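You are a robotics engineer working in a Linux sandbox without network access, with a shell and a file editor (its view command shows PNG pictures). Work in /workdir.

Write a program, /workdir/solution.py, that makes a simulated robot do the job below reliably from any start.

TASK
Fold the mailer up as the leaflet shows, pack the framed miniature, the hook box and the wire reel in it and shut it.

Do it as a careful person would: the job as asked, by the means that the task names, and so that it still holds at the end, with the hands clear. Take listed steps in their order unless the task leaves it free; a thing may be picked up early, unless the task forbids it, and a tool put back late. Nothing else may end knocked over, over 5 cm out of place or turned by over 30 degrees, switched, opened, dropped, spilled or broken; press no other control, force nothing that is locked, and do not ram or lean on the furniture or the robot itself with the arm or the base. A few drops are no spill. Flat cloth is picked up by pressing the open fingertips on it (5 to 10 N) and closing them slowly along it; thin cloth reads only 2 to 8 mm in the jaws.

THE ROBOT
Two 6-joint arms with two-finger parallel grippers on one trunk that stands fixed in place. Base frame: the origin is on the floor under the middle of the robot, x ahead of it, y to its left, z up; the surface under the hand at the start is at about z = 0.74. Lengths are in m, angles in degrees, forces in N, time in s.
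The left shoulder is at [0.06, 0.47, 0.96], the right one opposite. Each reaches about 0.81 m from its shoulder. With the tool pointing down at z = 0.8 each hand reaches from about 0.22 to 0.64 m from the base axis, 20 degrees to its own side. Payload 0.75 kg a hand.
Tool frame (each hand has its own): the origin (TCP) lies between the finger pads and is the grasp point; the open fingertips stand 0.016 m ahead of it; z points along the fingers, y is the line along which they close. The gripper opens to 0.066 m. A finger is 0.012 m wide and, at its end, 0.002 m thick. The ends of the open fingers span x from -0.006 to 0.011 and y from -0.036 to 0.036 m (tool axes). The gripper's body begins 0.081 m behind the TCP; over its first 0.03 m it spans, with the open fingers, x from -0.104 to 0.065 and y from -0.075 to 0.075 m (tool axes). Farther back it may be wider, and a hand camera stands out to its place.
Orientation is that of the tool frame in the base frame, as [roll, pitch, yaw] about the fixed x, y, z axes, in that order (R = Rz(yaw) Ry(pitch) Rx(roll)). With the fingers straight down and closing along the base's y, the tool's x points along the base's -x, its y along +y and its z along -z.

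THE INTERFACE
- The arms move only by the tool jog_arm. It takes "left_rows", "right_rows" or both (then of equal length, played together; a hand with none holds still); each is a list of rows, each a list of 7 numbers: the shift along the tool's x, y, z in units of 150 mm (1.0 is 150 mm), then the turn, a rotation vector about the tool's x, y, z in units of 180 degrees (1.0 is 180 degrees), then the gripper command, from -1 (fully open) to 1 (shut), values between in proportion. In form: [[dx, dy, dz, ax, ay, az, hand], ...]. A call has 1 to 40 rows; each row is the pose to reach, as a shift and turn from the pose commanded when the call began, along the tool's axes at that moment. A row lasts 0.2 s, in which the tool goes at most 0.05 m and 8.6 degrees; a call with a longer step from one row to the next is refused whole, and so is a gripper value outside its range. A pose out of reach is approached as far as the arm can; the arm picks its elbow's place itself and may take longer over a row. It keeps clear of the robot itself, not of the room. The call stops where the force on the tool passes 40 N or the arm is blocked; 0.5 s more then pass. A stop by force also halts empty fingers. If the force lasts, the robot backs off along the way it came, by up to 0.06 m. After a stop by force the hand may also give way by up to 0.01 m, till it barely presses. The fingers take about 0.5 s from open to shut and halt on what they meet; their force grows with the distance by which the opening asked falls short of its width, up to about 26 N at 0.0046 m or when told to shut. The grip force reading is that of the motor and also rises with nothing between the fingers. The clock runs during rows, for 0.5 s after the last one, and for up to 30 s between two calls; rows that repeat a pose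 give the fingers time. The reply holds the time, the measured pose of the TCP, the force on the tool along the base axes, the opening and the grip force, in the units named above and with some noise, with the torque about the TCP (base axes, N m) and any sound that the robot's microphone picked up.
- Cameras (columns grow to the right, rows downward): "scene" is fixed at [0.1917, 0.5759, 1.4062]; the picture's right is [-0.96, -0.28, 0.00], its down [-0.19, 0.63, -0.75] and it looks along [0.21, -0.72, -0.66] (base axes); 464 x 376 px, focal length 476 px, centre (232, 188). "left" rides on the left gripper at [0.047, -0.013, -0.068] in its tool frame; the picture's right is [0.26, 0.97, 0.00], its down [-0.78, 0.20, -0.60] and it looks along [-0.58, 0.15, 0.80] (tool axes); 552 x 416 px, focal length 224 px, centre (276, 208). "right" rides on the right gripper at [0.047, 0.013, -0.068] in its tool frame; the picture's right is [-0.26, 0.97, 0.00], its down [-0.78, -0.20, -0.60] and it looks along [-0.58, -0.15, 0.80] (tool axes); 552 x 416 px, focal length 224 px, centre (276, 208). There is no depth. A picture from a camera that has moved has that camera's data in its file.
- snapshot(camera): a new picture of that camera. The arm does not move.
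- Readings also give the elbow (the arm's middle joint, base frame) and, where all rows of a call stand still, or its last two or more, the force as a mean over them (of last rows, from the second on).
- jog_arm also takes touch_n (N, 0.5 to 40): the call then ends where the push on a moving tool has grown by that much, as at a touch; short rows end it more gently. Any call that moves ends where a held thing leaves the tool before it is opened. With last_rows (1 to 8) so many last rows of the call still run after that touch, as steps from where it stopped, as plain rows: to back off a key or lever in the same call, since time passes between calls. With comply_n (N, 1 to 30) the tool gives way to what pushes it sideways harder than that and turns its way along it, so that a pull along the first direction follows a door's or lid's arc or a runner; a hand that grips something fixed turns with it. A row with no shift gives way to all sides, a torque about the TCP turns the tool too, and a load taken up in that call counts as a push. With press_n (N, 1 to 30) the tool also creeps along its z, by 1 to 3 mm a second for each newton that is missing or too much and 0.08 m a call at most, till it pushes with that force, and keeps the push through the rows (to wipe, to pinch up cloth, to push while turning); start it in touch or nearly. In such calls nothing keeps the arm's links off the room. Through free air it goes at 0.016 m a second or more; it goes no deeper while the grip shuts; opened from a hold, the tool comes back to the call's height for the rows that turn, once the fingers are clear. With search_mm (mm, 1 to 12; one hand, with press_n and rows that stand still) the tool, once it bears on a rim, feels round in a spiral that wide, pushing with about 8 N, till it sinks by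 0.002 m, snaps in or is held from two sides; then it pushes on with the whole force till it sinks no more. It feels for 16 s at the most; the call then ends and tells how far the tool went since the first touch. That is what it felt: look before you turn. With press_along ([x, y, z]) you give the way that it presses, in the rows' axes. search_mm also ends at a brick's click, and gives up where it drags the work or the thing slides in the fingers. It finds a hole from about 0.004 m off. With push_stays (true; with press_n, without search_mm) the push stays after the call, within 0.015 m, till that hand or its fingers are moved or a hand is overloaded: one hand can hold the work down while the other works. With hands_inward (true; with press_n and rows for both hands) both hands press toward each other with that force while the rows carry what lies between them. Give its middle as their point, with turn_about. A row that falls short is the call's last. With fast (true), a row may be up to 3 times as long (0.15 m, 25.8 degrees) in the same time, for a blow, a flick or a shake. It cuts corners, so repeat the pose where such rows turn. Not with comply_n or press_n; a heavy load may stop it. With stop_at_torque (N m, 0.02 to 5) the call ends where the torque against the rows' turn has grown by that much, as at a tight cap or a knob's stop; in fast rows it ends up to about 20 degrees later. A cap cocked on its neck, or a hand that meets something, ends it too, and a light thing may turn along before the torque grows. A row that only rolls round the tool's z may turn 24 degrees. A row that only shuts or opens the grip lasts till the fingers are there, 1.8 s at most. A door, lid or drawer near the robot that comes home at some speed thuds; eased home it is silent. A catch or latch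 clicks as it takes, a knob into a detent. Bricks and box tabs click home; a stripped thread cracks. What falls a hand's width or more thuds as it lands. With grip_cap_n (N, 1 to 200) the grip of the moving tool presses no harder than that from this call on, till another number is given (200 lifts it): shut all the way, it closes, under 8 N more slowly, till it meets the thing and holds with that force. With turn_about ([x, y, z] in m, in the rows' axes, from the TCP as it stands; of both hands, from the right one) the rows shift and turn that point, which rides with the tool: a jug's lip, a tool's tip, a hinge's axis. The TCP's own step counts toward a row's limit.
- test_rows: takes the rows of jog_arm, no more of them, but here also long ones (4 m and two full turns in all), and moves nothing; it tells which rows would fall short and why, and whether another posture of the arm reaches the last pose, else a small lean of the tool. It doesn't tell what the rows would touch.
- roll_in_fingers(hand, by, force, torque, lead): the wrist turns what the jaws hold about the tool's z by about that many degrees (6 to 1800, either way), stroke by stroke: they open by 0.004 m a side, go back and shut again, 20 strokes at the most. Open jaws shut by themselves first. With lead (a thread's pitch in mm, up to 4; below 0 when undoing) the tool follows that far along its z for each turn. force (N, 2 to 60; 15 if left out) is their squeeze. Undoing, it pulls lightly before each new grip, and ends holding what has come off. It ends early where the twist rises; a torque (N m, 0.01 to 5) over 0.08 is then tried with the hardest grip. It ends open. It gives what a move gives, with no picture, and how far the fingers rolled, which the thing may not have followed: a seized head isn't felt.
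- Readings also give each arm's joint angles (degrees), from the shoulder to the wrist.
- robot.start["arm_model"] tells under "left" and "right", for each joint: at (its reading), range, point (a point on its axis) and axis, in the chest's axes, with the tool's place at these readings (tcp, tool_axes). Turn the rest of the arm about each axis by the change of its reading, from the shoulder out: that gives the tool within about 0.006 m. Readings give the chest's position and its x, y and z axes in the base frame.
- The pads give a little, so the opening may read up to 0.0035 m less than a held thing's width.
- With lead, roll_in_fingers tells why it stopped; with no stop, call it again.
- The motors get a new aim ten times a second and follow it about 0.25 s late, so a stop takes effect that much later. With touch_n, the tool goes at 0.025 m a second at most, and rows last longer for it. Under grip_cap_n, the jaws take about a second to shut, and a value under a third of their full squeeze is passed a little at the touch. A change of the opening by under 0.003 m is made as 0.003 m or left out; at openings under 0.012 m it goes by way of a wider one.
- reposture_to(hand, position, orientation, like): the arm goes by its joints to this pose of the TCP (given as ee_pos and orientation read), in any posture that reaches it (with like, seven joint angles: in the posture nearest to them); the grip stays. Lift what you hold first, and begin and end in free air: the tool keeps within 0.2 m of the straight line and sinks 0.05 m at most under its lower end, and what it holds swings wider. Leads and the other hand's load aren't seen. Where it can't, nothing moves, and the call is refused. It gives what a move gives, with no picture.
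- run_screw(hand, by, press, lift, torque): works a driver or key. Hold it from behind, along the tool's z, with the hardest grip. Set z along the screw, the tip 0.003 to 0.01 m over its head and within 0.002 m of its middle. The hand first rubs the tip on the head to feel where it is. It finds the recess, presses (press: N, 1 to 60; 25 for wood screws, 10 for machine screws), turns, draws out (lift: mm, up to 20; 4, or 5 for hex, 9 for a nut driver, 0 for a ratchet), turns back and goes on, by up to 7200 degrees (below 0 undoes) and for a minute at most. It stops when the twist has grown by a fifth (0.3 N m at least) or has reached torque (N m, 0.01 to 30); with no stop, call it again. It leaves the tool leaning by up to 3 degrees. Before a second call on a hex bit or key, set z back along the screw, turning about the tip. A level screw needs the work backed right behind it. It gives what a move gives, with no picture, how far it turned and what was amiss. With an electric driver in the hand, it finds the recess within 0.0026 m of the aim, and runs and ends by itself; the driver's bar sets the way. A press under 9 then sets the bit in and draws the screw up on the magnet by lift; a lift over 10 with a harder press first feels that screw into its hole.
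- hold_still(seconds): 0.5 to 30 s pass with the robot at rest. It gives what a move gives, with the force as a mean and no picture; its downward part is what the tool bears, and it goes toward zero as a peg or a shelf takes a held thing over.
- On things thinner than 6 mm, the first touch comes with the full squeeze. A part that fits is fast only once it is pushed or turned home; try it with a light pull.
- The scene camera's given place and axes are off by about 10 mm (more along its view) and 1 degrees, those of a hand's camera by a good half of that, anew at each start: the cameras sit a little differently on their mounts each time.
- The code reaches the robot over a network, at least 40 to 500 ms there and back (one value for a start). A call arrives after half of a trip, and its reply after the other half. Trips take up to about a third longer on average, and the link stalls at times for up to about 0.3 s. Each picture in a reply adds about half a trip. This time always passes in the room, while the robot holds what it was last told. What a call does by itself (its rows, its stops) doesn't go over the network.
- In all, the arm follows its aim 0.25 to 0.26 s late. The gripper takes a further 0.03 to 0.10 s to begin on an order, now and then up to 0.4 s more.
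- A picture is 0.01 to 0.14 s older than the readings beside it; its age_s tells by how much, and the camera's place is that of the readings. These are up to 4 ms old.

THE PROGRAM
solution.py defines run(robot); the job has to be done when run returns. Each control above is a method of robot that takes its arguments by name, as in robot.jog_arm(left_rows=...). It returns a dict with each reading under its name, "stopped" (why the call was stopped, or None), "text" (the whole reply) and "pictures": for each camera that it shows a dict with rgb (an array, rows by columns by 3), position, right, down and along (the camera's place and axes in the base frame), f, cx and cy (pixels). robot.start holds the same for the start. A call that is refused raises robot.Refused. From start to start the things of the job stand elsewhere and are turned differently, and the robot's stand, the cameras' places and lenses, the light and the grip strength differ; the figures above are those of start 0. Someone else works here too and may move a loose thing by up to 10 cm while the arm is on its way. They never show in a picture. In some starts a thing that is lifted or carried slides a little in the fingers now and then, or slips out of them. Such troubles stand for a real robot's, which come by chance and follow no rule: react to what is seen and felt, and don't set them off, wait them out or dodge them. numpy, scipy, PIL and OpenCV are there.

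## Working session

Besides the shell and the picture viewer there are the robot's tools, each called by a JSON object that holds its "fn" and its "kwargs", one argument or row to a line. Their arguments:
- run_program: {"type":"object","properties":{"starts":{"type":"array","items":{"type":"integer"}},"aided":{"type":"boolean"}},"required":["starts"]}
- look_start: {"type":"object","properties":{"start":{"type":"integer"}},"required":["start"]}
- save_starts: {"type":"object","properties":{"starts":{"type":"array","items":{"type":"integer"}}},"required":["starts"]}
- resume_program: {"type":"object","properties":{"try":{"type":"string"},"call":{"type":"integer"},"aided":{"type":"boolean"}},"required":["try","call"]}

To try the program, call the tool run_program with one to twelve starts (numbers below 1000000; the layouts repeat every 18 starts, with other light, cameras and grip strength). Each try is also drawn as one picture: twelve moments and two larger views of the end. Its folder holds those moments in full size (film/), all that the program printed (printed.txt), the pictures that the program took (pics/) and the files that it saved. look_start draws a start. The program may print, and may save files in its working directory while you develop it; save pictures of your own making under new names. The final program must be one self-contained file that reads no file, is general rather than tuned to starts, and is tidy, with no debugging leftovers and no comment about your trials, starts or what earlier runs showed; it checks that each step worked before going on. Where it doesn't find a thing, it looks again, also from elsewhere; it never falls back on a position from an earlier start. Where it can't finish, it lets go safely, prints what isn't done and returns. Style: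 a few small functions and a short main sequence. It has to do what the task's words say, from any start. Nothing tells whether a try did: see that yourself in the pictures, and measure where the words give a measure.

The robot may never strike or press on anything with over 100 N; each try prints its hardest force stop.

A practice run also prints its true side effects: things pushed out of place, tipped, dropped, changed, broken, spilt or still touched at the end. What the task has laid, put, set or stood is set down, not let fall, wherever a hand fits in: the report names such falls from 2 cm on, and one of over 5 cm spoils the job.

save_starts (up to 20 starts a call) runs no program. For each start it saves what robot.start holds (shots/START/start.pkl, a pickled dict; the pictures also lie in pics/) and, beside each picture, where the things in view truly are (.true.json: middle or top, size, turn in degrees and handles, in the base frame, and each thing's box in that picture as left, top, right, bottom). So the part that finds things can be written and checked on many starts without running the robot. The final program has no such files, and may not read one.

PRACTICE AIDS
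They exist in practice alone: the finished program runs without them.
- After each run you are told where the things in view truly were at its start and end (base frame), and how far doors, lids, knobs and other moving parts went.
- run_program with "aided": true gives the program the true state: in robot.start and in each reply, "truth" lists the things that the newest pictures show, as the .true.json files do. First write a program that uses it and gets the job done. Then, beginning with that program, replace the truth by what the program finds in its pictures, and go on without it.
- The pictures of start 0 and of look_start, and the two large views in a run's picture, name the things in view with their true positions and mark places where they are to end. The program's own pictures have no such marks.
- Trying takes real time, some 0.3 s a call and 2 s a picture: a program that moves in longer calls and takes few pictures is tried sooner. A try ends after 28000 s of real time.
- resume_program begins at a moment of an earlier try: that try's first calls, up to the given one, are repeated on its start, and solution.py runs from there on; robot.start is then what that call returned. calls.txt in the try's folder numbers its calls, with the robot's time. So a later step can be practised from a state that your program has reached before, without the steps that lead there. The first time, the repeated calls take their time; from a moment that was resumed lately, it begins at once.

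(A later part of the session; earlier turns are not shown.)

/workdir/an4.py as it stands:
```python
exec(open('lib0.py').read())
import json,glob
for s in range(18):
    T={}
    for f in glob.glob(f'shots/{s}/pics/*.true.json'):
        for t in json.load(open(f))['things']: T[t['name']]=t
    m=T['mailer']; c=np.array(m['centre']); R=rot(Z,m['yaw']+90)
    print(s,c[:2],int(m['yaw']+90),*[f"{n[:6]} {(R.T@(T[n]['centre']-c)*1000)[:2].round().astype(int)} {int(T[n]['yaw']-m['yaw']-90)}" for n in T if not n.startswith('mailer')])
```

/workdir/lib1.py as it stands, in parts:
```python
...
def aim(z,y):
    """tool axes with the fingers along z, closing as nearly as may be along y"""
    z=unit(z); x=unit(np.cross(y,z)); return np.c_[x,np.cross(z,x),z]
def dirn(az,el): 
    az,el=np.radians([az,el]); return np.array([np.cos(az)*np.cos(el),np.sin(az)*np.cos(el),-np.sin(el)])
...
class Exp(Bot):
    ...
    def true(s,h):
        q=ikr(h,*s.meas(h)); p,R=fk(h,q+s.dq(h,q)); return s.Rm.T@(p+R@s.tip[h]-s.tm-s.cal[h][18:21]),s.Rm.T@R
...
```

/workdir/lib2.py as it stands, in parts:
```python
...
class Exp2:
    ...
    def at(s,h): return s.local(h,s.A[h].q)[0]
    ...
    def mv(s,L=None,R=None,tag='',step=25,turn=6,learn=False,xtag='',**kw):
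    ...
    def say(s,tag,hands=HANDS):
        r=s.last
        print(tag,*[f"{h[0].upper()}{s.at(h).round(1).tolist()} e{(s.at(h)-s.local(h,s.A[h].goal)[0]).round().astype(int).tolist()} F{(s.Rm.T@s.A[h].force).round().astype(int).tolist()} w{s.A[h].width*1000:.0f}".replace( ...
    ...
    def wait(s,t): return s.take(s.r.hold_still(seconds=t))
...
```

```bash
cd /workdir && ls && cat mk.sh && cat lib0.py && cat kin.py && cat model.py && cat cal.py
```

```text
an1.py
an2.py
an3.py
an4.py
cal.pkl
cal.py
calib0.py
calib1.py
calib2.py
calib3.py
e1.py
e10.py
e2.py
e3.py
e4.py
e5.py
e6.py
e7.py
e8.py
e9.py
kin.py
lib0.py
lib1.py
lib2.py
mk.sh
model.py
mont.py
pics
plot.py
runs
shots
solution.py
start0
tips.py
v
vis.py
#!/bin/bash
cat lib0.py kin.py model.py cal.py lib1.py lib2.py $1 > solution.py
import numpy as np, cv2, pickle
from scipy.spatial.transform import Rotation as Rot, Slerp
np.set_printoptions(precision=4, suppress=True, linewidth=160)
def rpy(o): return Rot.from_euler('xyz', o, degrees=True).as_matrix()
def to_rpy(R): return Rot.from_matrix(R).as_euler('xyz', degrees=True)
def rot(ax, deg):
    ax=np.asarray(ax,float); return Rot.from_rotvec(ax/np.linalg.norm(ax)*np.radians(deg)).as_matrix()
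DOWN=np.diag([-1.,1,-1])
X,Y,Z=np.eye(3)
LOG=[]
class Bot:
    def __init__(s, robot):
        s.r=robot; s.last=robot.start
        s.cmd={h:s.meas(h) for h in ('left','right')}
        s.grip={'left':-1.,'right':-1.}
    def meas(s,h): return np.array(s.last[h+'_ee_pos']), rpy(s.last[h+'_orientation'])
    def path(s,h,way,step=0.03,turn=7.):
        p,R=s.cmd[h]; g=s.grip[h]; out=[]
        for w in way:
            p1=np.array(w[0],float); R1=w[1]; g=w[2] if len(w)>2 and w[2] is not None else g
            rv=Rot.from_matrix(R.T@R1).as_rotvec()
            n=max(1,int(np.ceil(max(np.linalg.norm(p1-p)/step,np.degrees(np.linalg.norm(rv))/turn))))
            for i in range(1,n+1): out.append((p+(p1-p)*i/n, R@Rot.from_rotvec(rv*i/n).as_matrix(), g))
            p,R=p1,R1
        return out
    def go(s,left=None,right=None,step=0.03,turn=7.,**kw):
        P={h:s.path(h,w,step,turn) for h,w in (('left',left),('right',right)) if w}
        n=max(len(v) for v in P.values())
        for h in P: P[h]+= [P[h][-1]]*(n-len(P[h]))
        for k in range(0,n,40):
            a={}
            for h in P:
                p0,R0=s.cmd[h]
                a[h+'_rows']=[[*map(float,R0.T@(p-p0)/0.15),*map(float,Rot.from_matrix(R0.T@R).as_rotvec()/np.pi),float(g)] for p,R,g in P[h][k:k+40]]
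            s.last=s.r.jog_arm(**a,**kw)
            for h in P:
                p,R,g=P[h][k:k+40][-1]; s.cmd[h]=(p,R); s.grip[h]=g
            LOG.append(({h:s.cmd[h] for h in s.cmd},{k:v for k,v in s.last.items() if k!='pictures'}))
            if s.last['stopped']:
                print('STOP',s.last['stopped'])
                for h in P: s.cmd[h]=s.meas(h)
                break
        return s.last
    def rep(s,h,p,R,**kw):
        s.last=s.r.reposture_to(hand=h,position=[float(v) for v in p],orientation=[float(v) for v in to_rpy(R)],**kw)
        s.cmd[h]=(np.array(p,float),R); return s.last
    def err(s,h):
        p,R=s.meas(h); p0,R0=s.cmd[h]
        return (p-p0)*1000, np.degrees(Rot.from_matrix(R@R0.T).as_rotvec())
SHOULDER={'left':np.array([0.06,0.47,0.96]),'right':np.array([0.06,-0.47,0.96])}
UPPER,FORE,HAND,KINK=0.3059,0.3,0.1997,np.radians(11.31)
def _ry(a): c,s=np.cos(a),np.sin(a); return np.array([[c,0,s],[0,1,0],[-s,0,c]])
def _rz(a): c,s=np.cos(a),np.sin(a); return np.array([[c,-s,0],[s,c,0],[0,0,1]])
def fk(h,q):
    R=_rz(q[0]); Rf=R@_ry(q[1]+q[2]); Rt=Rf@_rz(q[3])@_ry(q[4])@_rz(q[5])
    return SHOULDER[h]+UPPER*(R@_ry(q[1]+KINK))[:,2]+FORE*Rf[:,2]+HAND*Rt[:,2],Rt
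def ikr(h,p,R):
    w=np.asarray(p)-HAND*R[:,2]-SHOULDER[h]; d=min(np.linalg.norm(w),UPPER+FORE-1e-6)
    t=np.arctan2(np.hypot(w[0],w[1]),w[2]); q0=np.arctan2(w[1],w[0])
    ua=t-np.arccos((UPPER**2+d*d-FORE**2)/(2*UPPER*d)); fa=t+np.arccos((FORE**2+d*d-UPPER**2)/(2*FORE*d))
    M=(_rz(q0)@_ry(fa)).T@R
    return np.array([q0,ua-KINK,fa-ua+KINK,np.arctan2(M[1,2],M[0,2]),np.arccos(np.clip(M[2,2],-1,1)),np.arctan2(M[2,1],-M[2,0])])
def ik(h,p,R): return np.degrees(ikr(h,p,R))
def loads(h,q):
    """gravity torque on each joint"""
    R=_rz(q[0]); Rf=R@_ry(q[1]+q[2]); Rw=Rf@_rz(q[3]); Rt=Rw@_ry(q[4])@_rz(q[5])
    el=UPPER*(R@_ry(q[1]+KINK))[:,2]; wr=el+FORE*Rf[:,2]
    m=np.array([0.79,0.73,0.115,0.6]); c=np.array([0.68*el,el+0.19*Rf[:,2],wr+0.047*Rt[:,2],wr+0.105*Rt[:,2]-0.02*Rt[:,0]])
    tq=lambda k,o,a:np.cross((m[k:,None]*(c[k:]-o)).sum(0),[0,0,-9.81])@a
    return np.array([0,tq(0,0*el,R[:,1]),tq(1,el,R[:,1]),tq(2,wr,Rf[:,2]),tq(2,wr,Rw[:,1]),tq(3,wr,Rt[:,2])])
def jacobian(h,q,at):
    R=_rz(q[0]); Rf=R@_ry(q[1]+q[2]); Rw=Rf@_rz(q[3]); Rt=Rw@_ry(q[4])
    el=SHOULDER[h]+UPPER*(R@_ry(q[1]+KINK))[:,2]; wr=el+FORE*Rf[:,2]
    return np.array([np.r_[np.cross(a,at-o),a] for a,o in ((Z,SHOULDER[h]),(R[:,1],SHOULDER[h]),(R[:,1],el),(Rf[:,2],wr),(Rw[:,1],wr),(Rt[:,2],wr))]).T
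TABLE=0.74; CARD=0.003
def _mirror(half): return half+[(x,-y) for x,y in half[::-1]]
def _panels():
    """name: (parent, point on the hinge, hinge axis, outline), in mm in the flat blank; x toward the lid, y to the left"""
    P={'base':(None,(0,0),(0,0),_mirror([(-54,103.2),(54,103.2)])),
       'front':('base',(-54,0),(0,1),_mirror([(-116.5,100),(-54,100)])),
       'back':('base',(54,0),(0,-1),_mirror([(54,100),(117.6,100)])),
       'lid':('back',(117.6,0),(0,-1),_mirror([(117.6,92),(222,92)])),
       'tuck':('lid',(222,0),(0,-1),_mirror([(222,89),(261,89),(270,86.6),(276.6,80),(279,71)]))}
    for side,s in (('L',1),('R',-1)):
        ear=[(56,100),(56,144),(60,148),(100,148),(113,124),(114.5,100)]
        for name,parent,y,pts in (
            ('outer','base',103.2,[(-54.5,103.2),(-54.5,166.3),(54.5,166.3),(54.5,103.2)]),
            ('top','outer'+side,166.3,[(-51,166.3),(-51,173.2),(51,173.2),(51,166.3)]),
            ('inner','top'+side,173.2,[(-51,173.2),(-48,234),(48,234),(51,173.2)]),
            ('fear','front',100,[(-x,y) for x,y in ear]),('bear','back',100,ear),
            ('wing','lid',92,[(118,92),(122,105),(130,117),(145,132),(165,146),(196,146),(214,92)])):
            P[name+side]=(parent,(0,s*y),(s,0),[(x,s*y) for x,y in pts])
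    out={}
    for n,(parent,at,axis,pts) in P.items():
        q=np.array(pts,float)/1000
        if np.sum(q[:,0]*np.roll(q[:,1],-1)-q[:,1]*np.roll(q[:,0],-1))<0: q=q[::-1]
        out[n]=(parent,np.array([*at,0])/1000,np.array([*axis,0.]),np.c_[q,np.zeros(len(q))])
    return out
PANELS=_panels()
def frames(ang):
    F={}
    for n,(parent,at,axis,_) in PANELS.items():
        if parent is None: F[n]=(np.eye(3),np.zeros(3)); continue
        R=cv2.Rodrigues(axis*np.radians(ang.get(n,0.)))[0]; Rp,tp=F[parent]
        F[n]=(Rp@R,tp+Rp@(at-R@at))
    return F
CAL={
(0,'left'):[0.00153, 0.0168, -0.00063, 0.0184, 0.0405, 0.06234, -0.00332, 0.00394, -0.00011, 0.01002, 0.01002, -0.01121, 0.10401, -0.00015, -0.00499, -0.00798, -0.00251, -0.00082, -0.00097, 0.00012, -0.00109],
(0,'right'):[-0.02249, -0.01405, -0.00563, 0.06421, 0.02051, 0.00747, 0.00219, 0.00151, -0.00435, 0.0039, 0.00519, 0.00728, 0.44819, 0.00099, 0.00032, -0.01041, 0.00141, -0.01076, -0.00011, 0.00242, 0.00277],
(2,'left'):[-0.00439, 0.01264, -0.00196, 0.05192, 0.03952, -0.04649, -0.00564, -0.00125, 0.00306, -0.00016, 0.00272, -0.01685, 0.36678, -0.001, 0.00015, 0.0018, 0.00062, -0.00624, -0.00198, 0.00226, 9e-05],
(2,'right'):[-0.00513, 0.00326, -0.00617, 0.01281, 0.01788, 0.04172, -0.0078, -0.00279, 0.00331, -0.00303, 0.00183, -0.00669, 0.3267, -0.00044, 0.00026, -0.00601, -0.00737, 0.00041, -0.00013, 0.0002, 0.00143],
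}
```

```bash
cd /workdir && cat lib1.py && cat lib2.py && cat e10.py
```

```text
def unit(v): v=np.array(v,float); return v/np.linalg.norm(v)
def aim(z,y):
    """tool axes with the fingers along z, closing as nearly as may be along y"""
    z=unit(z); x=unit(np.cross(y,z)); return np.c_[x,np.cross(z,x),z]
def dirn(az,el): 
    az,el=np.radians([az,el]); return np.array([np.cos(az)*np.cos(el),np.sin(az)*np.cos(el),-np.sin(el)])
SHORT={'mailer front wall':'front','mailer back wall':'back','mailer lid':'lid','mailer tuck flap':'tuck'}
for sd,s_ in (('left','L'),('right','R')):
    for a_,b_ in (('outer wall','outer'),('wall top','top'),('inner wall','inner'),('front ear','fear'),('back ear','bear'),('lid wing','wing')): SHORT[f'mailer {sd} {a_}']=b_+s_
class Exp(Bot):
    def __init__(s,robot,start,M,state=None):
        super().__init__(robot); s.cal={h:np.array(CAL[start,h]) for h in ('left','right')}; s.Rm,s.tm=rot(Z,M[2]),np.array([M[0],M[1],TABLE])
        s.grip={h:float(np.clip(1-2*s.last[h+'_width']/0.066,-1,1)) for h in ('left','right')}
        s.tip={h:np.array([0.003,0,0.016]) for h in ('left','right')}
    def dq(s,h,q):
        d=s.cal[h][:6].copy(); d[1:]+=s.cal[h][13:18]*loads(h,q)[1:]; return d
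    def true(s,h):
        q=ikr(h,*s.meas(h)); p,R=fk(h,q+s.dq(h,q)); return s.Rm.T@(p+R@s.tip[h]-s.tm-s.cal[h][18:21]),s.Rm.T@R
    def tocmd(s,h,p,R):
        R=s.Rm@R; p=s.Rm@(np.array(p,float)/1000)+s.tm+s.cal[h][18:21]-R@s.tip[h]; q=ikr(h,p,R); qd=np.degrees(q)
        if qd[1]>69 or qd[2]<13 or not 10<qd[4]<124 or abs(qd[5])>170 or abs(qd[3])>170: print('LIMIT',h,qd.round())
        return fk(h,q-s.dq(h,q))
    def mv(s,L=None,R=None,tag='',**kw):
        a={h:[(*s.tocmd(h,w[0],w[1]),w[2] if len(w)>2 else None) for w in way] for h,way in (('left',L),('right',R)) if way}
        r=s.go(**a,**kw)
        if 'reach' in r['text']: print([l for l in r['text'].split('\n') if 'reach' in l])
        if tag: s.say(tag,list(a))
        return r
    def say(s,tag,hands=('left','right')):
        r=s.last
        print(tag,*[f"{h[0].upper()} {(s.true(h)[0]*1000).round(1)} F{(s.Rm.T@r[h+'_ft_force']).round(0)} w{r[h+'_width']*1000:.1f}" for h in hands],s.angles(r),*[l for l in r['text'].split('\n') if 'sound' in l or 'hear' in l or 'click' in l])
    def angles(s,r):
        T={t['name']:t for t in r.get('truth',[])}; o=' '.join(f"{SHORT[n]}={T[n]['now']:.0f}" for n in SHORT if n in T and abs(T[n]['now'])>0.6)
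        if 'mailer' in T:
            m=T['mailer']; o+=f" M{(s.Rm.T@(m['centre']-s.tm)*1000).round().astype(int).tolist()} {m['yaw']+90-to_rpy(s.Rm)[2]:.0f} t{m['tilt']}"
        return o
    def snap(s,*cams):
        for c in cams: r=s.r.snapshot(camera=c)
        print('   snap',cams,s.angles(r)); return r
    def at(s,h): return s.true(h)[0]*1000
    def mv1(s,h,way,**kw): return s.mv(**{h[0].upper():way},**kw)
    def fine(s,h,p,R,n=2,tag=''):
        """returns the command offset that puts the tip there"""
        p=np.array(p,float); off=np.zeros(3)
        for i in range(n+1):
            s.mv1(h,[(p+off,R)]); e=p-s.at(h)
            if np.linalg.norm(e)<1 or i==n: break
            off+=e
        if tag: s.say(tag+str(off.round(1)),[h])
        return off
    def M(s):
        m=[t for t in s.last['truth'] if t['name']=='mailer']
        return (s.Rm.T@(m[0]['centre']-s.tm)*1000)*[1,1,0] if m else np.zeros(3)
GIVE=np.radians([0.6,0.2,0.27,0.9,0.55,1.0])
HANDS=('left','right'); SIDE={'left':1,'right':-1}
class Arm:
    def __init__(s,h,reading,cal):
        s.h,s.cal,s.grip=h,np.array(cal),float(np.clip(1-2*reading[h+'_width']/0.066,-1,1))
        s.band=s.bias=np.zeros(6); s.read(reading); s.sync(); s.cmd=s.seen
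    def read(s,r):
        s.seen=np.array(r[s.h+'_ee_pos']),rpy(r[s.h+'_orientation']); s.q=ikr(s.h,*s.seen); s.force=np.array(r[s.h+'_ft_force']); s.width=r[s.h+'_width']
    def sync(s): s.aim=s.goal=s.q; s.push=np.zeros(3); s.way=np.zeros(6); s.cmd=s.order(s.q)
    def order(s,q):
        t=loads(s.h,q)
        sag=np.array([0,.2,-.25,0,-.05,0])+t*[0,.129,.245,.7,.45,0]; band=np.array([.28,.11,.3,.15,.17,.27])+abs(t)*[0,.09,.065,0,0,0]
        return fk(s.h,q+np.radians(s.way*band-sag))
    def dq(s,q):
        d=s.cal[:6].copy(); d[1:]+=s.cal[13:18]*loads(s.h,q)[1:]; return d
    def pose(s,q):
        p,R=fk(s.h,q+s.dq(q)); return p-s.cal[18:21],R
    def joints(s,p,R):
        q=ikr(s.h,p+s.cal[18:21],R); return q-s.dq(q)
class Exp2:
    def __init__(s,robot,start,M):
        s.r=robot; s.last=robot.start; s.A={h:Arm(h,s.last,CAL[start,h]) for h in HANDS}
        s.Rm,s.tm=rot(Z,M[2]),np.array([M[0],M[1],TABLE]); s.tip={h:np.array([0.003,0,0.016]) for h in HANDS}; s.log=[]
        for h in HANDS:
            a=s.A[h]; robot.reposture_to(hand=h,position=a.seen[0].tolist(),orientation=to_rpy(a.seen[1]).tolist())
    def take(s,r):
        s.last=r
        for a in s.A.values(): a.read(r)
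        return r
    def local(s,h,q):
        p,R=s.A[h].pose(q); return s.Rm.T@(p+R@s.tip[h]-s.tm)*1000,s.Rm.T@R
    def at(s,h): return s.local(h,s.A[h].q)[0]
    def joints(s,h,p,R,F=np.zeros(3)):
        R=s.Rm@R; p=s.Rm@np.array(p,float)/1000+s.tm; q=s.A[h].joints(p-R@s.tip[h],R)
        return q+GIVE*(jacobian(h,q,p)[:3].T@s.Rm@F)
    def mv(s,L=None,R=None,tag='',step=25,turn=6,learn=False,xtag='',**kw):
        W={h:w for h,w in zip(HANDS,(L,R)) if w}; n=max(map(len,W.values())); rows={h:[] for h in W}
        cur={h:(*s.local(h,s.A[h].goal),s.A[h].grip,s.A[h].push) for h in W}
        for k in range(n):
            seg={}
            for h in W:
                w=W[h][min(k,len(W[h])-1)]; p,Rr,g,F=cur[h]; p1=np.array(w[0],float); R1=Rr if len(w)<2 or w[1] is None else w[1]; g=w[2] if len(w)>2 and w[2] is not None else g; F1=np.array(w[3],float) if len(w)>3 else np.zeros(3)
                seg[h]=(p,p1-p,Rr,Rot.from_matrix(Rr.T@R1).as_rotvec(),g,F,F1-F); cur[h]=(p1,R1,g,F1)
            m=max(1,*[int(np.ceil(max((np.linalg.norm(v[1])+np.linalg.norm(v[3])*40)/step,np.linalg.norm(v[6])/3,np.degrees(np.linalg.norm(v[3]))/turn)-1e-3)) for v in seg.values()])
            for h,(p,d,Rr,rv,g,F,dF) in seg.items():
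                rows[h]+=[(s.joints(h,p+d*i/m,Rr@Rot.from_rotvec(rv*i/m).as_matrix(),F+dF*i/m),g) for i in range(1,m+1)]
        for h in W:
            s.A[h].goal=s.joints(h,*cur[h][:2]); s.A[h].push=cur[h][3]
            Q=np.degrees([q for q,g in rows[h]]); bad=(Q[:,1]>69)|(Q[:,2]<13)|(Q[:,4]<8)|(Q[:,4]>124)|(abs(Q[:,5])>170)|(abs(Q[:,3])>170)
            if bad.any(): print('LIMIT',h,Q[bad][-1].round())
        for k in range(0,len(rows[h]),40):
            args={}
            for h in W:
                a=s.A[h]; p0,R0=a.cmd; args[h+'_rows']=[]; q0=a.q
                for q,g in rows[h][k:k+40]:
                    a.way=np.clip(a.way+(q-a.aim)/np.radians(0.04),-1,1); a.aim,a.grip=q,g
                    a.cmd=p,Rr=a.order(q)
                    args[h+'_rows'].append([*map(float,R0.T@(p-p0)/0.15),*map(float,Rot.from_matrix(R0.T@Rr).as_rotvec()/np.pi),float(g)])
            r=s.take(s.r.jog_arm(**args,**kw))
            if 'reach' in r['text']: print([l for l in r['text'].split('\n') if 'reach' in l])
            if r['stopped']:
                print('STOP',r['stopped'])
                for h in W: s.A[h].sync()
                break
        for h in W: s.log.append((h,s.A[h].aim,s.A[h].way.copy(),s.A[h].q,s.A[h].band.copy(),s.A[h].bias.copy(),learn))
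        if tag: s.say(tag,list(W))
        return r
    def mv1(s,h,way,**kw): return s.mv(**{h[0].upper():way},**kw)
    def say(s,tag,hands=HANDS):
        r=s.last
        print(tag,*[f"{h[0].upper()}{s.at(h).round(1).tolist()} e{(s.at(h)-s.local(h,s.A[h].goal)[0]).round().astype(int).tolist()} F{(s.Rm.T@s.A[h].force).round().astype(int).tolist()} w{s.A[h].width*1000:.0f}".replace(', ',',') for h in hands],s.angles(r),*[l for l in r['text'].split('\n') if 'sound' in l or 'hear' in l or 'click' in l])
    def angles(s,r):
        T={t['name']:t for t in r.get('truth',[])}; o=' '.join(f"{SHORT[n]}={T[n]['now']:.0f}" for n in SHORT if n in T and abs(T[n]['now'])>0.6)
        if 'mailer' in T:
            m=T['mailer']; o+=f" M{(s.Rm.T@(m['centre']-s.tm)*1000).round().astype(int).tolist()} {m['yaw']+90-to_rpy(s.Rm)[2]:.0f} t{m['tilt']}".replace(', ',',')
        return o
    def snap(s,*cams):
        for c in cams: r=s.r.snapshot(camera=c)
        s.last=dict(s.last,truth=r.get('truth',[])); print('   snap',s.angles(r)); return r
    def wait(s,t): return s.take(s.r.hold_still(seconds=t))
    def M(s):
        m=[t for t in s.last['truth'] if t['name']=='mailer']
        return (s.Rm.T@(m[0]['centre']-s.tm)*1000)*[1,1,0] if m else np.zeros(3)
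def pol(r,a): return r*np.cos(np.radians(a)),r*np.sin(np.radians(a))
def V(*a): return np.array(a,float)
def gripcmd(w): return float(np.clip(1-2*w/66,-1,1))
def run(robot):
    b=Exp2(robot,2,(0.348,-0.009,4.0))
    b.snap('scene')
    HL=aim(dirn(-80,50),Y)
    b.mv(L=[((-5,10,120),HL,1),((-5,10,15),HL)])
    b.mv(L=[((-5,10,3),HL),((-5,10,3),HL,1,(0,0,-17))],step=5,xtag='hold')
    R=aim(dirn(90,75),Y); b.tip['right']=np.array([0.003,-0.033,0.016]); x=85; F=7
    b.mv(R=[((x,-154,100),R,-1),((x,-154,8),R)])
    b.mv(R=[((x,-154,0),R),((x,-153,0),R,-1,(0,0,-4)),((x,-148,0),R,-1,(0,F,-4))],step=3,xtag='push')
    for a in (10,25,40):
        y,z=pol(48,a); fy,fz=pol(F,a); b.mv(R=[((x,-100-y,z),R,-1,(0,fy,-fz))],step=4,xtag=f'a{a}')
    R2=aim(dirn(90,60),Y)
    b.mv(R=[((x,-100-y-6,z),R),((x,-158,15),R2),((x,-156,1),R2)],step=6,xtag='rel')
    b.mv(R=[((x,-138,1),R2)],step=4,xtag='under')
    b.mv(R=[((x,-100-pol(36,a)[0],pol(36,a)[1]),R2) for a in (15,30,45,60)],step=6,xtag='60')
    R=DOWN
    b.mv(R=[((x,-104,30),R)],step=6)
    b.tip['right']=np.array([0.003,0,0.008]); m=b.M()
    P=lambda a,t:(m+(54+pol(45,a+38)[0],-100,1.5+pol(45,a+38)[1]),rot(Y,t)@DOWN)
    b.mv(R=[(P(0,15)[0]+(0,29,0),P(0,15)[1])],step=6,tag='tilt')
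    b.mv(R=[(*P(0,15),gripcmd(10))],step=10); b.mv(R=[(*P(0,15),1)],tag='pinch')
    b.snap('scene')
    for a in (10,25,45,70):
        b.mv(R=[P(a,15-a)],step=5,tag=f'w{a}'); print(b.last['right_ft_torque'])
    b.snap('scene','left')
    b.mv(R=[(P(70,-55)[0],None,gripcmd(14))],tag='open'); b.wait(1)
    b.mv(R=[(P(70,-55)[0]+(-30,0,50),None)],tag='off'); b.snap('scene')
    # press the lid back down
    b.tip['right']=np.array([0.003,0,0.016]); R=aim(dirn(50,55),Y)
    b.mv(R=[((130,-60,170),R,1)])
    for z in (110,80,50): b.mv(R=[((190,-50,z),R)],step=10,tag='lid'); 
    b.snap('scene')
```

View /workdir/start0/pics/000_scene.png

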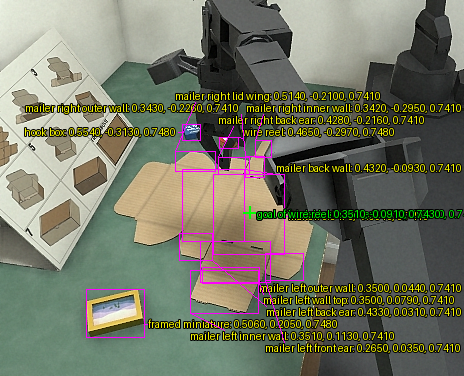

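```bash
cd /workdir && python3 an4.py; ls runs/023_start2 runs/023_start2/*; cat runs/023_start2/printed.txt; ls shots/2 shots/2/pics; python3 -c "
import json
d=json.load(open('shots/2/pics/000_scene.true.json'))
print(json.dumps(d)[:5000])"
```

```text
0 [ 0.347 -0.091] -1 framed [154 299] 33 hook b [ 211 -218] -147 wire r [ 122 -204] 96
1 [ 0.355 -0.106] -20 framed [116 424] 122 hook b [ 261 -157] 76 wire r [  79 -304] 52
2 [ 0.348 -0.009] 4 framed [197 237] 56 hook b [  42 -346] -48 wire r [ 150 -320] -114
3 [ 0.351 -0.139] 3 framed [148 356] 67 hook b [ -23 -323] 2 wire r [ -98 -263] 123
4 [ 0.361 -0.108] 20 framed [244 333] 140 hook b [ 118 -324] 29 wire r [ -12 -295] 68
5 [ 0.289 -0.073] 11 framed [188 297] -34 hook b [ 252 -299] -108 wire r [ 110 -232] 106
6 [ 0.343 -0.057] -28 framed [-26 405] 104 hook b [ 309 -215] 197 wire r [332 -78] -71
7 [ 0.305 -0.096] 19 framed [281 379] -119 hook b [ -16 -317] 74 wire r [ 159 -263] 8
8 [ 0.345 -0.097] 18 framed [252 243] -56 hook b [ -85 -339] 14 wire r [ 115 -231] 5
9 [ 0.323 -0.084] 3 framed [103 309] 170 hook b [ 251 -240] 36 wire r [ 166 -222] -114
10 [ 0.311 -0.074] -22 framed [108 366] -80 hook b [ 229 -190] -142 wire r [ 148 -252] -47
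11 [0.376 0.04 ] -10 framed [139 266] -80 hook b [ 101 -330] 55 wire r [   9 -368] 0
12 [0.364 0.034] -5 framed [108 261] -127 hook b [ 102 -454] 135 wire r [  58 -304] -73
13 [ 0.373 -0.07 ] -22 framed [ 79 350] 154 hook b [ 121 -201] 116 wire r [  16 -314] -114
14 [ 0.412 -0.097] -39 framed [  0 466] 114 hook b [ 215 -278] 149 wire r [ 305 -129] 106
15 [ 0.335 -0.147] 3 framed [160 231] -124 hook b [  37 -282] 165 wire r [ 144 -226] -75
16 [ 0.339 -0.097] 10 framed [314 306] -16 hook b [ 143 -224] 101 wire r [ 229 -318] -162
17 [ 0.344 -0.122] 1 framed [108 413] 121 hook b [ 331 -279] -21 wire r [ 298 -180] -64
runs/023_start2/calls.txt
runs/023_start2/film.png
runs/023_start2/printed.txt
runs/023_start2/solution.py

runs/023_start2:
calls.txt
film
film.png
pics
printed.txt
solution.py

runs/023_start2/film:
00_0s.png
01_2s.png
02_9s.png
03_23s.png
04_30s.png
05_35s.png
06_40s.png
07_43s.png
08_49s.png
09_54s.png
10_58s.png
11_58s.png

runs/023_start2/pics:
000_left.json
000_left.png
000_right.json
000_right.png
000_scene.json
000_scene.png
003_scene.json
003_scene.png
022_scene.json
022_scene.png
028_scene.json
028_scene.png
029_left.json
029_left.png
034_scene.json
034_scene.png
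040_scene.json
040_scene.png
   snap  M[0,0,1] 0 t0
tilt R[89.9,-72.5,27.7] e[0,-2,-2] F[-9,-7,2] w66 bearR=80 M[0,1,1] 0 t0
pinch R[89.2,-97.8,29.1] e[0,1,0] F[7,7,0] w2 bearR=89 M[0,2,1] 0 t0
   snap bearR=89 M[0,2,1] 0 t0
w10 R[84.2,-97.7,34.3] e[0,1,-1] F[8,8,-4] w2 back=10 bearR=90 M[0,2,1] 0 t0
[0.02, 0.21, 0.12]
w25 R[74.8,-97.6,41.0] e[0,1,-1] F[7,6,-2] w2 back=25 bearR=90 M[0,1,1] 0 t0
[-0.01, 0.28, 0.11]
w45 R[59.8,-97.7,46.0] e[0,1,0] F[5,6,-4] w2 back=44 bearR=90 M[0,1,1] 0 t0
[-0.09, 0.25, 0.09]
w70 R[41.1,-97.8,44.9] e[1,1,1] F[3,3,3] w2 back=68 lid=-3 bearR=89 M[0,2,1] 0 t0
[0.02, 0.32, 0.11]
   snap back=68 lid=-3 bearR=89 M[0,1,1] 0 t0
open R[40.2,-99.5,43.6] e[0,-1,-1] F[1,1,2] w14 back=28 bearR=81 M[0,1,1] 0 t0
off R[10.4,-99.2,93.9] e[0,0,0] F[2,3,-2] w14 back=28 bearR=62 M[0,2,1] 0 t0
   snap back=28 bearR=62 M[0,2,1] 0 t0
lid R[189.3,-50.2,108.0] e[-1,0,-2] F[-7,-3,1] w0 back=28 bearR=62 M[0,2,1] 0 t0
lid R[190.0,-50.6,77.9] e[0,-1,-2] F[0,1,2] w0 back=28 bearR=62 M[0,2,1] 0 t0
lid R[189.9,-50.7,48.1] e[0,-1,-2] F[0,1,2] w0 back=18 lid=-1 bearR=62 M[0,2,1] 0 t0
   snap back=18 lid=-1 bearR=62 M[0,2,1] 0 t0
shots/2:
pics
start.pkl

shots/2/pics:
000_left.json
000_left.png
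000_left.true.json
000_right.json
000_right.png
000_right.true.json
000_scene.json
000_scene.png
000_scene.true.json
{"time_s": 0.0, "things": [{"name": "mailer", "centre": [0.348, -0.009, 0.741], "size": [0.206, 0.108, 0.003], "yaw": -86.0, "tilt": 0, "foot_top_z": [0.74, 0.743], "box": [148, 204, 248, 293]}, {"name": "framed miniature", "centre": [0.528, 0.241, 0.748], "size": [0.084, 0.058, 0.016], "yaw": 60.0, "tilt": 0, "foot_top_z": [0.74, 0.756], "box": [184, 129, 207, 157]}, {"name": "mailer inside", "top": [0.352, -0.008, 0.743], "size": [0.162, 0.081], "yaw": -86.0}, {"name": "hook box", "centre": [0.414, -0.351, 0.748], "size": [0.055, 0.038, 0.017], "yaw": -44.0, "tilt": 0, "foot_top_z": [0.74, 0.757], "box": [320, 333, 349, 358]}, {"name": "wire reel", "centre": [0.52, -0.318, 0.748], "size": [0.044, 0.044, 0.017], "yaw": -110.0, "tilt": 0, "foot_top_z": [0.74, 0.757], "box": [345, 287, 369, 311]}, {"name": "mailer right inner wall", "centre": [0.363, -0.212, 0.741], "handles": [[0.364, -0.235, 0.741]], "moves": "turns", "axis": [-1.0, -0.07, 0.0], "pivot": [0.36, -0.181, 0.741], "now": 0.0, "shut_open": [90.0, 0.0], "box": [235, 285, 268, 321]}, {"name": "mailer right wall top", "centre": [0.36, -0.178, 0.741], "moves": "turns", "axis": [-1.0, -0.07, 0.0], "pivot": [0.36, -0.175, 0.741], "now": 0.0, "shut_open": [90.0, 0.0], "box": [233, 281, 269, 316]}, {"name": "mailer right outer wall", "centre": [0.358, -0.143, 0.741], "moves": "turns", "axis": [-1.0, -0.07, 0.0], "pivot": [0.355, -0.112, 0.741], "now": -0.0, "shut_open": [90.0, 0.0], "box": [210, 261, 269, 315]}, {"name": "mailer right back ear", "centre": [0.441, -0.126, 0.741], "handles": [[0.438, -0.145, 0.741]], "moves": "turns", "axis": [-1.0, -0.07, 0.0], "pivot": [0.441, -0.102, 0.741], "now": 0.0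, "shut_open": [90.0, 0.0], "box": [247, 243, 274, 273]}, {"name": "mailer right front ear", "centre": [0.273, -0.138, 0.741], "handles": [[0.278, -0.156, 0.741]], "moves": "turns", "axis": [-1.0, -0.07, 0.0], "pivot": [0.269, -0.114, 0.741], "now": -0.0, "shut_open": [90.0, 0.0], "box": [187, 293, 223, 324]}, {"name": "mailer left outer wall", "centre": [0.339, 0.126, 0.741], "moves": "turns", "axis": [1.0, 0.07, 0.0], "pivot": [0.341, 0.094, 0.741], "now": -0.0, "shut_open": [90.0, 0.0], "box": [131, 188, 185, 231]}, {"name": "mailer left back ear", "centre": [0.423, 0.121, 0.741], "handles": [[0.418, 0.139, 0.741]], "moves": "turns", "axis": [1.0, 0.07, 0.0], "pivot": [0.427, 0.097, 0.741], "now": 0.0, "shut_open": [90.0, 0.0], "box": [175, 182, 205, 204]}, {"name": "mailer right lid wing", "centre": [0.525, -0.112, 0.741], "handles": [[0.538, -0.134, 0.741]], "moves": "turns", "axis": [-1.0, -0.07, 0.0], "pivot": [0.522, -0.089, 0.741], "now": 0.0, "shut_open": [90.0, 0.0]}, {"name": "mailer left wall top", "centre": [0.336, 0.161, 0.741], "moves": "turns", "axis": [1.0, 0.07, 0.0], "pivot": [0.336, 0.157, 0.741], "now": 0.0, "shut_open": [90.0, 0.0], "box": [131, 188, 167, 213]}, {"name": "mailer back wall", "centre": [0.434, -0.003, 0.741], "moves": "turns", "axis": [0.07, -1.0, 0.0], "pivot": [0.402, -0.005, 0.741], "now": -0.0, "shut_open": [90.0, 0.0], "box": [186, 190, 267, 259]}, {"name": "mailer left front ear", "centre": [0.255, 0.109, 0.741], "handles": [[0.258, 0.127, 0.741]], "moves": "turns", "axis": [1.0, 0.07, 0.0], "pivot": [0.255, 0.085, 0.741], "now": -0.0, "shut_open": [90.0, 0.0], "box": [120, 220, 148, 248]}]}
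```

```bash
cd /workdir && cat runs/023_start2/calls.txt | cut -c1-110 | head -45; python3 - <<'E'
import json,glob,numpy as np
T={}
for f in glob.glob('shots/2/pics/*.true.json'):
    for t in json.load(open(f))['things']: T[t['name']]=t
c,s=np.cos(np.radians(4)),np.sin(np.radians(4))
for n,t in T.items():
    if 'handles' in t:
        print(n,[ (np.array([[c,s],[-s,c]])@(np.array(h[:2])-[.348,-.009])*1000).round().tolist() for h in t['handles']],t.get('shut_open'))
    else: print(n,t.get('shut_open'))
E
cat > e11.py <<'E'
def run(robot):
    b=Exp2(robot,2,(0.348,-0.009,4.0))
    b.tip['right']=np.array([0.003,0,0.008])
    HL=aim(dirn(-80,50),Y)
    b.mv(L=[((-5,10,3),HL,1,(0,0,-15))],step=5)
    p=b.at('right')
    for t in (0,10,20,30,60,120):
        b.mv(R=[(p,None,1)]);
        for k in range(t//30): b.wait(30)
        if t%30: b.wait(t%30)
        b.say('held %d'%t,['right'])
        b.mv(R=[(p,None,-1)],tag='open'); b.wait(1); b.say('1s',['right'])
    for k in range(4): b.wait(30); b.say('rest',['right'])
E
./mk.sh e11.py
```

```text
1 0.9 s reposture_to
2 2.1 s reposture_to
3 2.5 s snapshot
4 6.2 s jog_arm
5 9.0 s jog_arm
6 12.3 s jog_arm
7 14.8 s jog_arm
8 16.3 s jog_arm
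9 18.0 s jog_arm
10 19.7 s jog_arm
11 23.0 s jog_arm
12 24.9 s jog_arm
13 27.5 s jog_arm
14 29.6 s jog_arm
15 31.3 s jog_arm
16 32.8 s jog_arm
17 34.1 s jog_arm
18 34.6 s snapshot
19 36.3 s jog_arm
20 38.1 s jog_arm
21 40.4 s jog_arm
22 42.9 s jog_arm
23 43.3 s snapshot
24 43.8 s snapshot
25 45.3 s jog_arm
26 47.1 s hold_still
27 48.7 s jog_arm
28 49.2 s snapshot
29 51.7 s jog_arm
30 54.4 s jog_arm
31 55.9 s jog_arm
32 57.4 s jog_arm
33 57.7 s snapshot
mailer None
framed miniature None
mailer inside None
hook box None
wire reel None
mailer right inner wall [[0.0, -227.0]] [90.0, 0.0]
mailer right wall top [90.0, 0.0]
mailer right outer wall [90.0, 0.0]
mailer right back ear [[80.0, -142.0]] [90.0, 0.0]
mailer right front ear [[-80.0, -142.0]] [90.0, 0.0]
mailer left outer wall [90.0, 0.0]
mailer left back ear [[80.0, 143.0]] [90.0, 0.0]
mailer right lid wing [[181.0, -138.0]] [90.0, 0.0]
mailer left wall top [90.0, 0.0]
mailer back wall [90.0, 0.0]
mailer left front ear [[-80.0, 142.0]] [90.0, 0.0]
```

{"fn": "resume_program", "kwargs": {
  "try": "023_start2",
  "call": 18,
  "aided": true
}}

```text
start 2: the program ran to its end; ended at 440 s after 34 calls; force stops 0; side effects: mailer is still touched; picture: runs/024_start2/film.png
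truly, at the start (base frame, m): mailer middle [0.348, -0.009, 0.741], turned -86.0 degrees; framed miniature middle [0.528, 0.241, 0.748], turned 60.0 degrees; mailer inside top [0.352, -0.008, 0.743], turned -86.0 degrees; hook box middle [0.414, -0.351, 0.748], turned -44.0 degrees; wire reel middle [0.52, -0.318, 0.748], turned -110.0 degrees; mailer right inner wall middle [0.363, -0.212, 0.741], turned to 0.0 degrees (shut 90.0, open 0.0); mailer right wall top middle [0.36, -0.178, 0.741], turned to 0.0 degrees (shut 90.0, open 0.0); mailer right outer wall middle [0.358, -0.143, 0.741], turned to -0.0 degrees (shut 90.0, open 0.0); mailer right back ear middle [0.441, -0.126, 0.741], turned to 0.0 degrees (shut 90.0, open 0.0); mailer right front ear middle [0.273, -0.138, 0.741], turned to -0.0 degrees (shut 90.0, open 0.0); mailer left outer wall middle [0.339, 0.126, 0.741], turned to -0.0 degrees (shut 90.0, open 0.0); mailer left back ear middle [0.423, 0.121, 0.741], turned to 0.0 degrees (shut 90.0, open 0.0); mailer right lid wing middle [0.525, -0.112, 0.741], turned to 0.0 degrees (shut 90.0, open 0.0); mailer left wall top middle [0.336, 0.161, 0.741], turned to 0.0 degrees (shut 90.0, open 0.0); mailer back wall middle [0.434, -0.003, 0.741], turned to -0.0 degrees (shut 90.0, open 0.0); mailer left front ear middle [0.255, 0.109, 0.741], turned to -0.0 degrees (shut 90.0, open 0.0)
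truly, at the end (base frame, m): mailer middle [0.347, -0.007, 0.741], turned -86.0 degrees; framed miniature middle [0.528, 0.241, 0.748], turned 60.0 degrees; mailer inside top [0.351, -0.007, 0.743], turned -86.0 degrees; hook box middle [0.414, -0.351, 0.748], turned -44.0 degrees; wire reel middle [0.52, -0.318, 0.748], turned -110.0 degrees; mailer right back ear middle [0.439, -0.112, 0.762], turned to 61.4 degrees (shut 90.0, open 0.0); mailer right lid wing middle [0.525, -0.11, 0.742], turned to -0.0 degrees (shut 90.0, open 0.0); mailer front wall middle [0.262, -0.013, 0.742], turned to 0.1 degrees (shut 90.0, open 0.0); mailer back wall middle [0.432, -0.001, 0.742], turned to 0.0 degrees (shut 90.0, open 0.0); mailer right outer wall middle [0.357, -0.142, 0.742], turned to 0.0 degrees (shut 90.0, open 0.0); mailer left outer wall middle [0.337, 0.127, 0.742], turned to 0.0 degrees (shut 90.0, open 0.0); mailer right wall top middle [0.359, -0.177, 0.742], turned to -0.0 degrees (shut 90.0, open 0.0); mailer lid middle [0.516, 0.005, 0.742], turned to -0.0 degrees (shut 90.0, open 0.0); mailer left front ear middle [0.254, 0.11, 0.742], turned to 0.0 degrees (shut 90.0, open 0.0); mailer left back ear middle [0.422, 0.122, 0.742], turned to 0.0 degrees (shut 90.0, open 0.0); mailer right inner wall middle [0.362, -0.211, 0.742], turned to -0.0 degrees (shut 90.0, open 0.0)
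truly, parts that move: mailer right inner wall turns from 90 (shut) to 0 (open) degrees: 0 at the start, 0 to 0 on the way, -0 at the end; mailer right wall top turns from 90 (shut) to 0 (open) degrees: 0 at the start, 0 to 0 on the way, -0 at the end; mailer right outer wall turns from 90 (shut) to 0 (open) degrees: -0 at the start, -0 to -0 on the way, 0 at the end; mailer right back ear turns from 90 (shut) to 0 (open) degrees: 0 at the start, 0 to 89.6 on the way, 61.4 at the end; mailer right front ear turns from 90 (shut) to 0 (open) degrees: -0 at the start, -0 to -0 on the way, 0 at the end; mailer left outer wall turns from 90 (shut) to 0 (open) degrees: -0 at the start, -0 to 0.2 on the way, 0 at the end; mailer left back ear turns from 90 (shut) to 0 (open) degrees: 0 at the start, 0 to 0 on the way, 0 at the end; mailer right lid wing turns from 90 (shut) to 0 (open) degrees: 0 at the start, 0 to 0 on the way, -0 at the end
held 0 R[89.2,-98.3,28.7] e[0,0,0] F[3,3,0] w2 bearR=90 M[0,1,1] 0 t0
open R[89.6,-98.6,28.1] e[0,0,0] F[8,6,-3] w66 bearR=62 M[0,1,1] 0 t0
1s R[89.6,-98.7,28.4] e[0,0,0] F[7,6,-2] w66 bearR=62 M[0,1,1] 0 t0
held 10 R[88.8,-98.4,28.8] e[0,0,0] F[0,1,-1] w2 bearR=90 M[0,1,1] 0 t0
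open R[89.2,-98.0,28.5] e[0,0,0] F[9,6,-3] w66 bearR=62 M[0,1,1] 0 t0
1s R[89.3,-98.1,28.7] e[0,0,0] F[8,6,-2] w66 bearR=62 M[0,1,1] 0 t0
held 20 R[88.1,-98.0,30.6] e[-1,0,2] F[-1,1,0] w2 bearR=90 M[0,1,1] 0 t0
open R[89.0,-97.6,29.8] e[0,1,1] F[4,4,-2] w66 bearR=62 M[0,1,1] 0 t0
1s R[89.2,-97.6,30.1] e[0,1,2] F[4,4,-2] w66 bearR=62 M[0,1,1] 0 t0
held 30 R[88.3,-98.1,31.2] e[-1,0,3] F[-1,-1,0] w2 bearR=89 M[-1,2,1] 0 t0
open R[88.2,-98.8,30.6] e[-1,-1,2] F[-2,-3,-1] w66 bearR=62 M[-1,2,1] 0 t0
1s R[88.6,-98.7,30.9] e[-1,-1,2] F[-2,-1,-2] w66 bearR=62 M[-1,2,1] 0 t0
held 60 R[89.0,-98.1,31.2] e[0,0,3] F[0,0,0] w2 bearR=89 M[-1,2,1] 0 t0
open R[88.6,-98.9,31.4] e[-1,-1,3] F[-3,-2,-1] w66 bearR=62 M[-1,2,1] 0 t0
1s R[89.1,-98.8,32.4] e[0,-1,4] F[-3,-3,0] w66 bearR=62 M[-1,2,1] 0 t0
held 120 R[89.4,-98.1,32.1] e[0,0,4] F[0,0,0] w2 bearR=89 M[-1,2,1] 0 t0
open R[89.5,-98.8,32.4] e[0,-1,4] F[-3,-2,0] w66 bearR=62 M[-1,2,1] 0 t0
1s R[89.8,-98.7,32.8] e[0,-1,4] F[-3,-2,-2] w66 bearR=62 M[-1,2,1] 0 t0
rest R[91.6,-98.3,35.7] e[2,0,7] F[0,0,1] w66 bearR=61 M[-1,2,1] 0 t0
rest R[92.0,-98.3,36.3] e[3,0,8] F[0,-1,0] w66 bearR=61 M[-1,2,1] 0 t0
rest R[92.1,-98.3,36.5] e[3,0,8] F[0,0,0] w66 bearR=61 M[-1,2,1] 0 t0
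rest R[92.2,-98.3,36.6] e[3,0,8] F[-1,1,0] w66 bearR=61 M[-1,2,1] 0 t0
```

```bash
cd /workdir && python3 - <<'E'
import json,glob,numpy as np
T={}
for f in glob.glob('shots/0/pics/*.true.json'):
    for t in json.load(open(f))['things']: T[t['name']]=t
c,s=np.cos(np.radians(-1)),np.sin(np.radians(-1))
for n,t in T.items():
    if 'handles' in t:
        print(n,[ (np.array([[c,s],[-s,c]])@(np.array(h[:2])-[.347,-.091])*1000).round().tolist() for h in t['handles']],t.get('shut_open'))
    else: print(n,t.get('shut_open'))
E
```

```text
mailer None
framed miniature None
mailer inside None
hook box None
wire reel None
mailer left outer wall [90.0, 0.0]
mailer left wall top [90.0, 0.0]
mailer left inner wall [[1.0, 228.0]] [90.0, 0.0]
mailer left back ear [[81.0, 141.0]] [90.0, 0.0]
mailer right back ear [[79.0, -142.0]] [90.0, 0.0]
mailer left front ear [[-81.0, 143.0]] [90.0, 0.0]
mailer right wall top [90.0, 0.0]
mailer right inner wall [[-2.0, -227.0]] [90.0, 0.0]
mailer right outer wall [90.0, 0.0]
mailer right lid wing [[178.0, -139.0]] [90.0, 0.0]
mailer back wall [90.0, 0.0]
```

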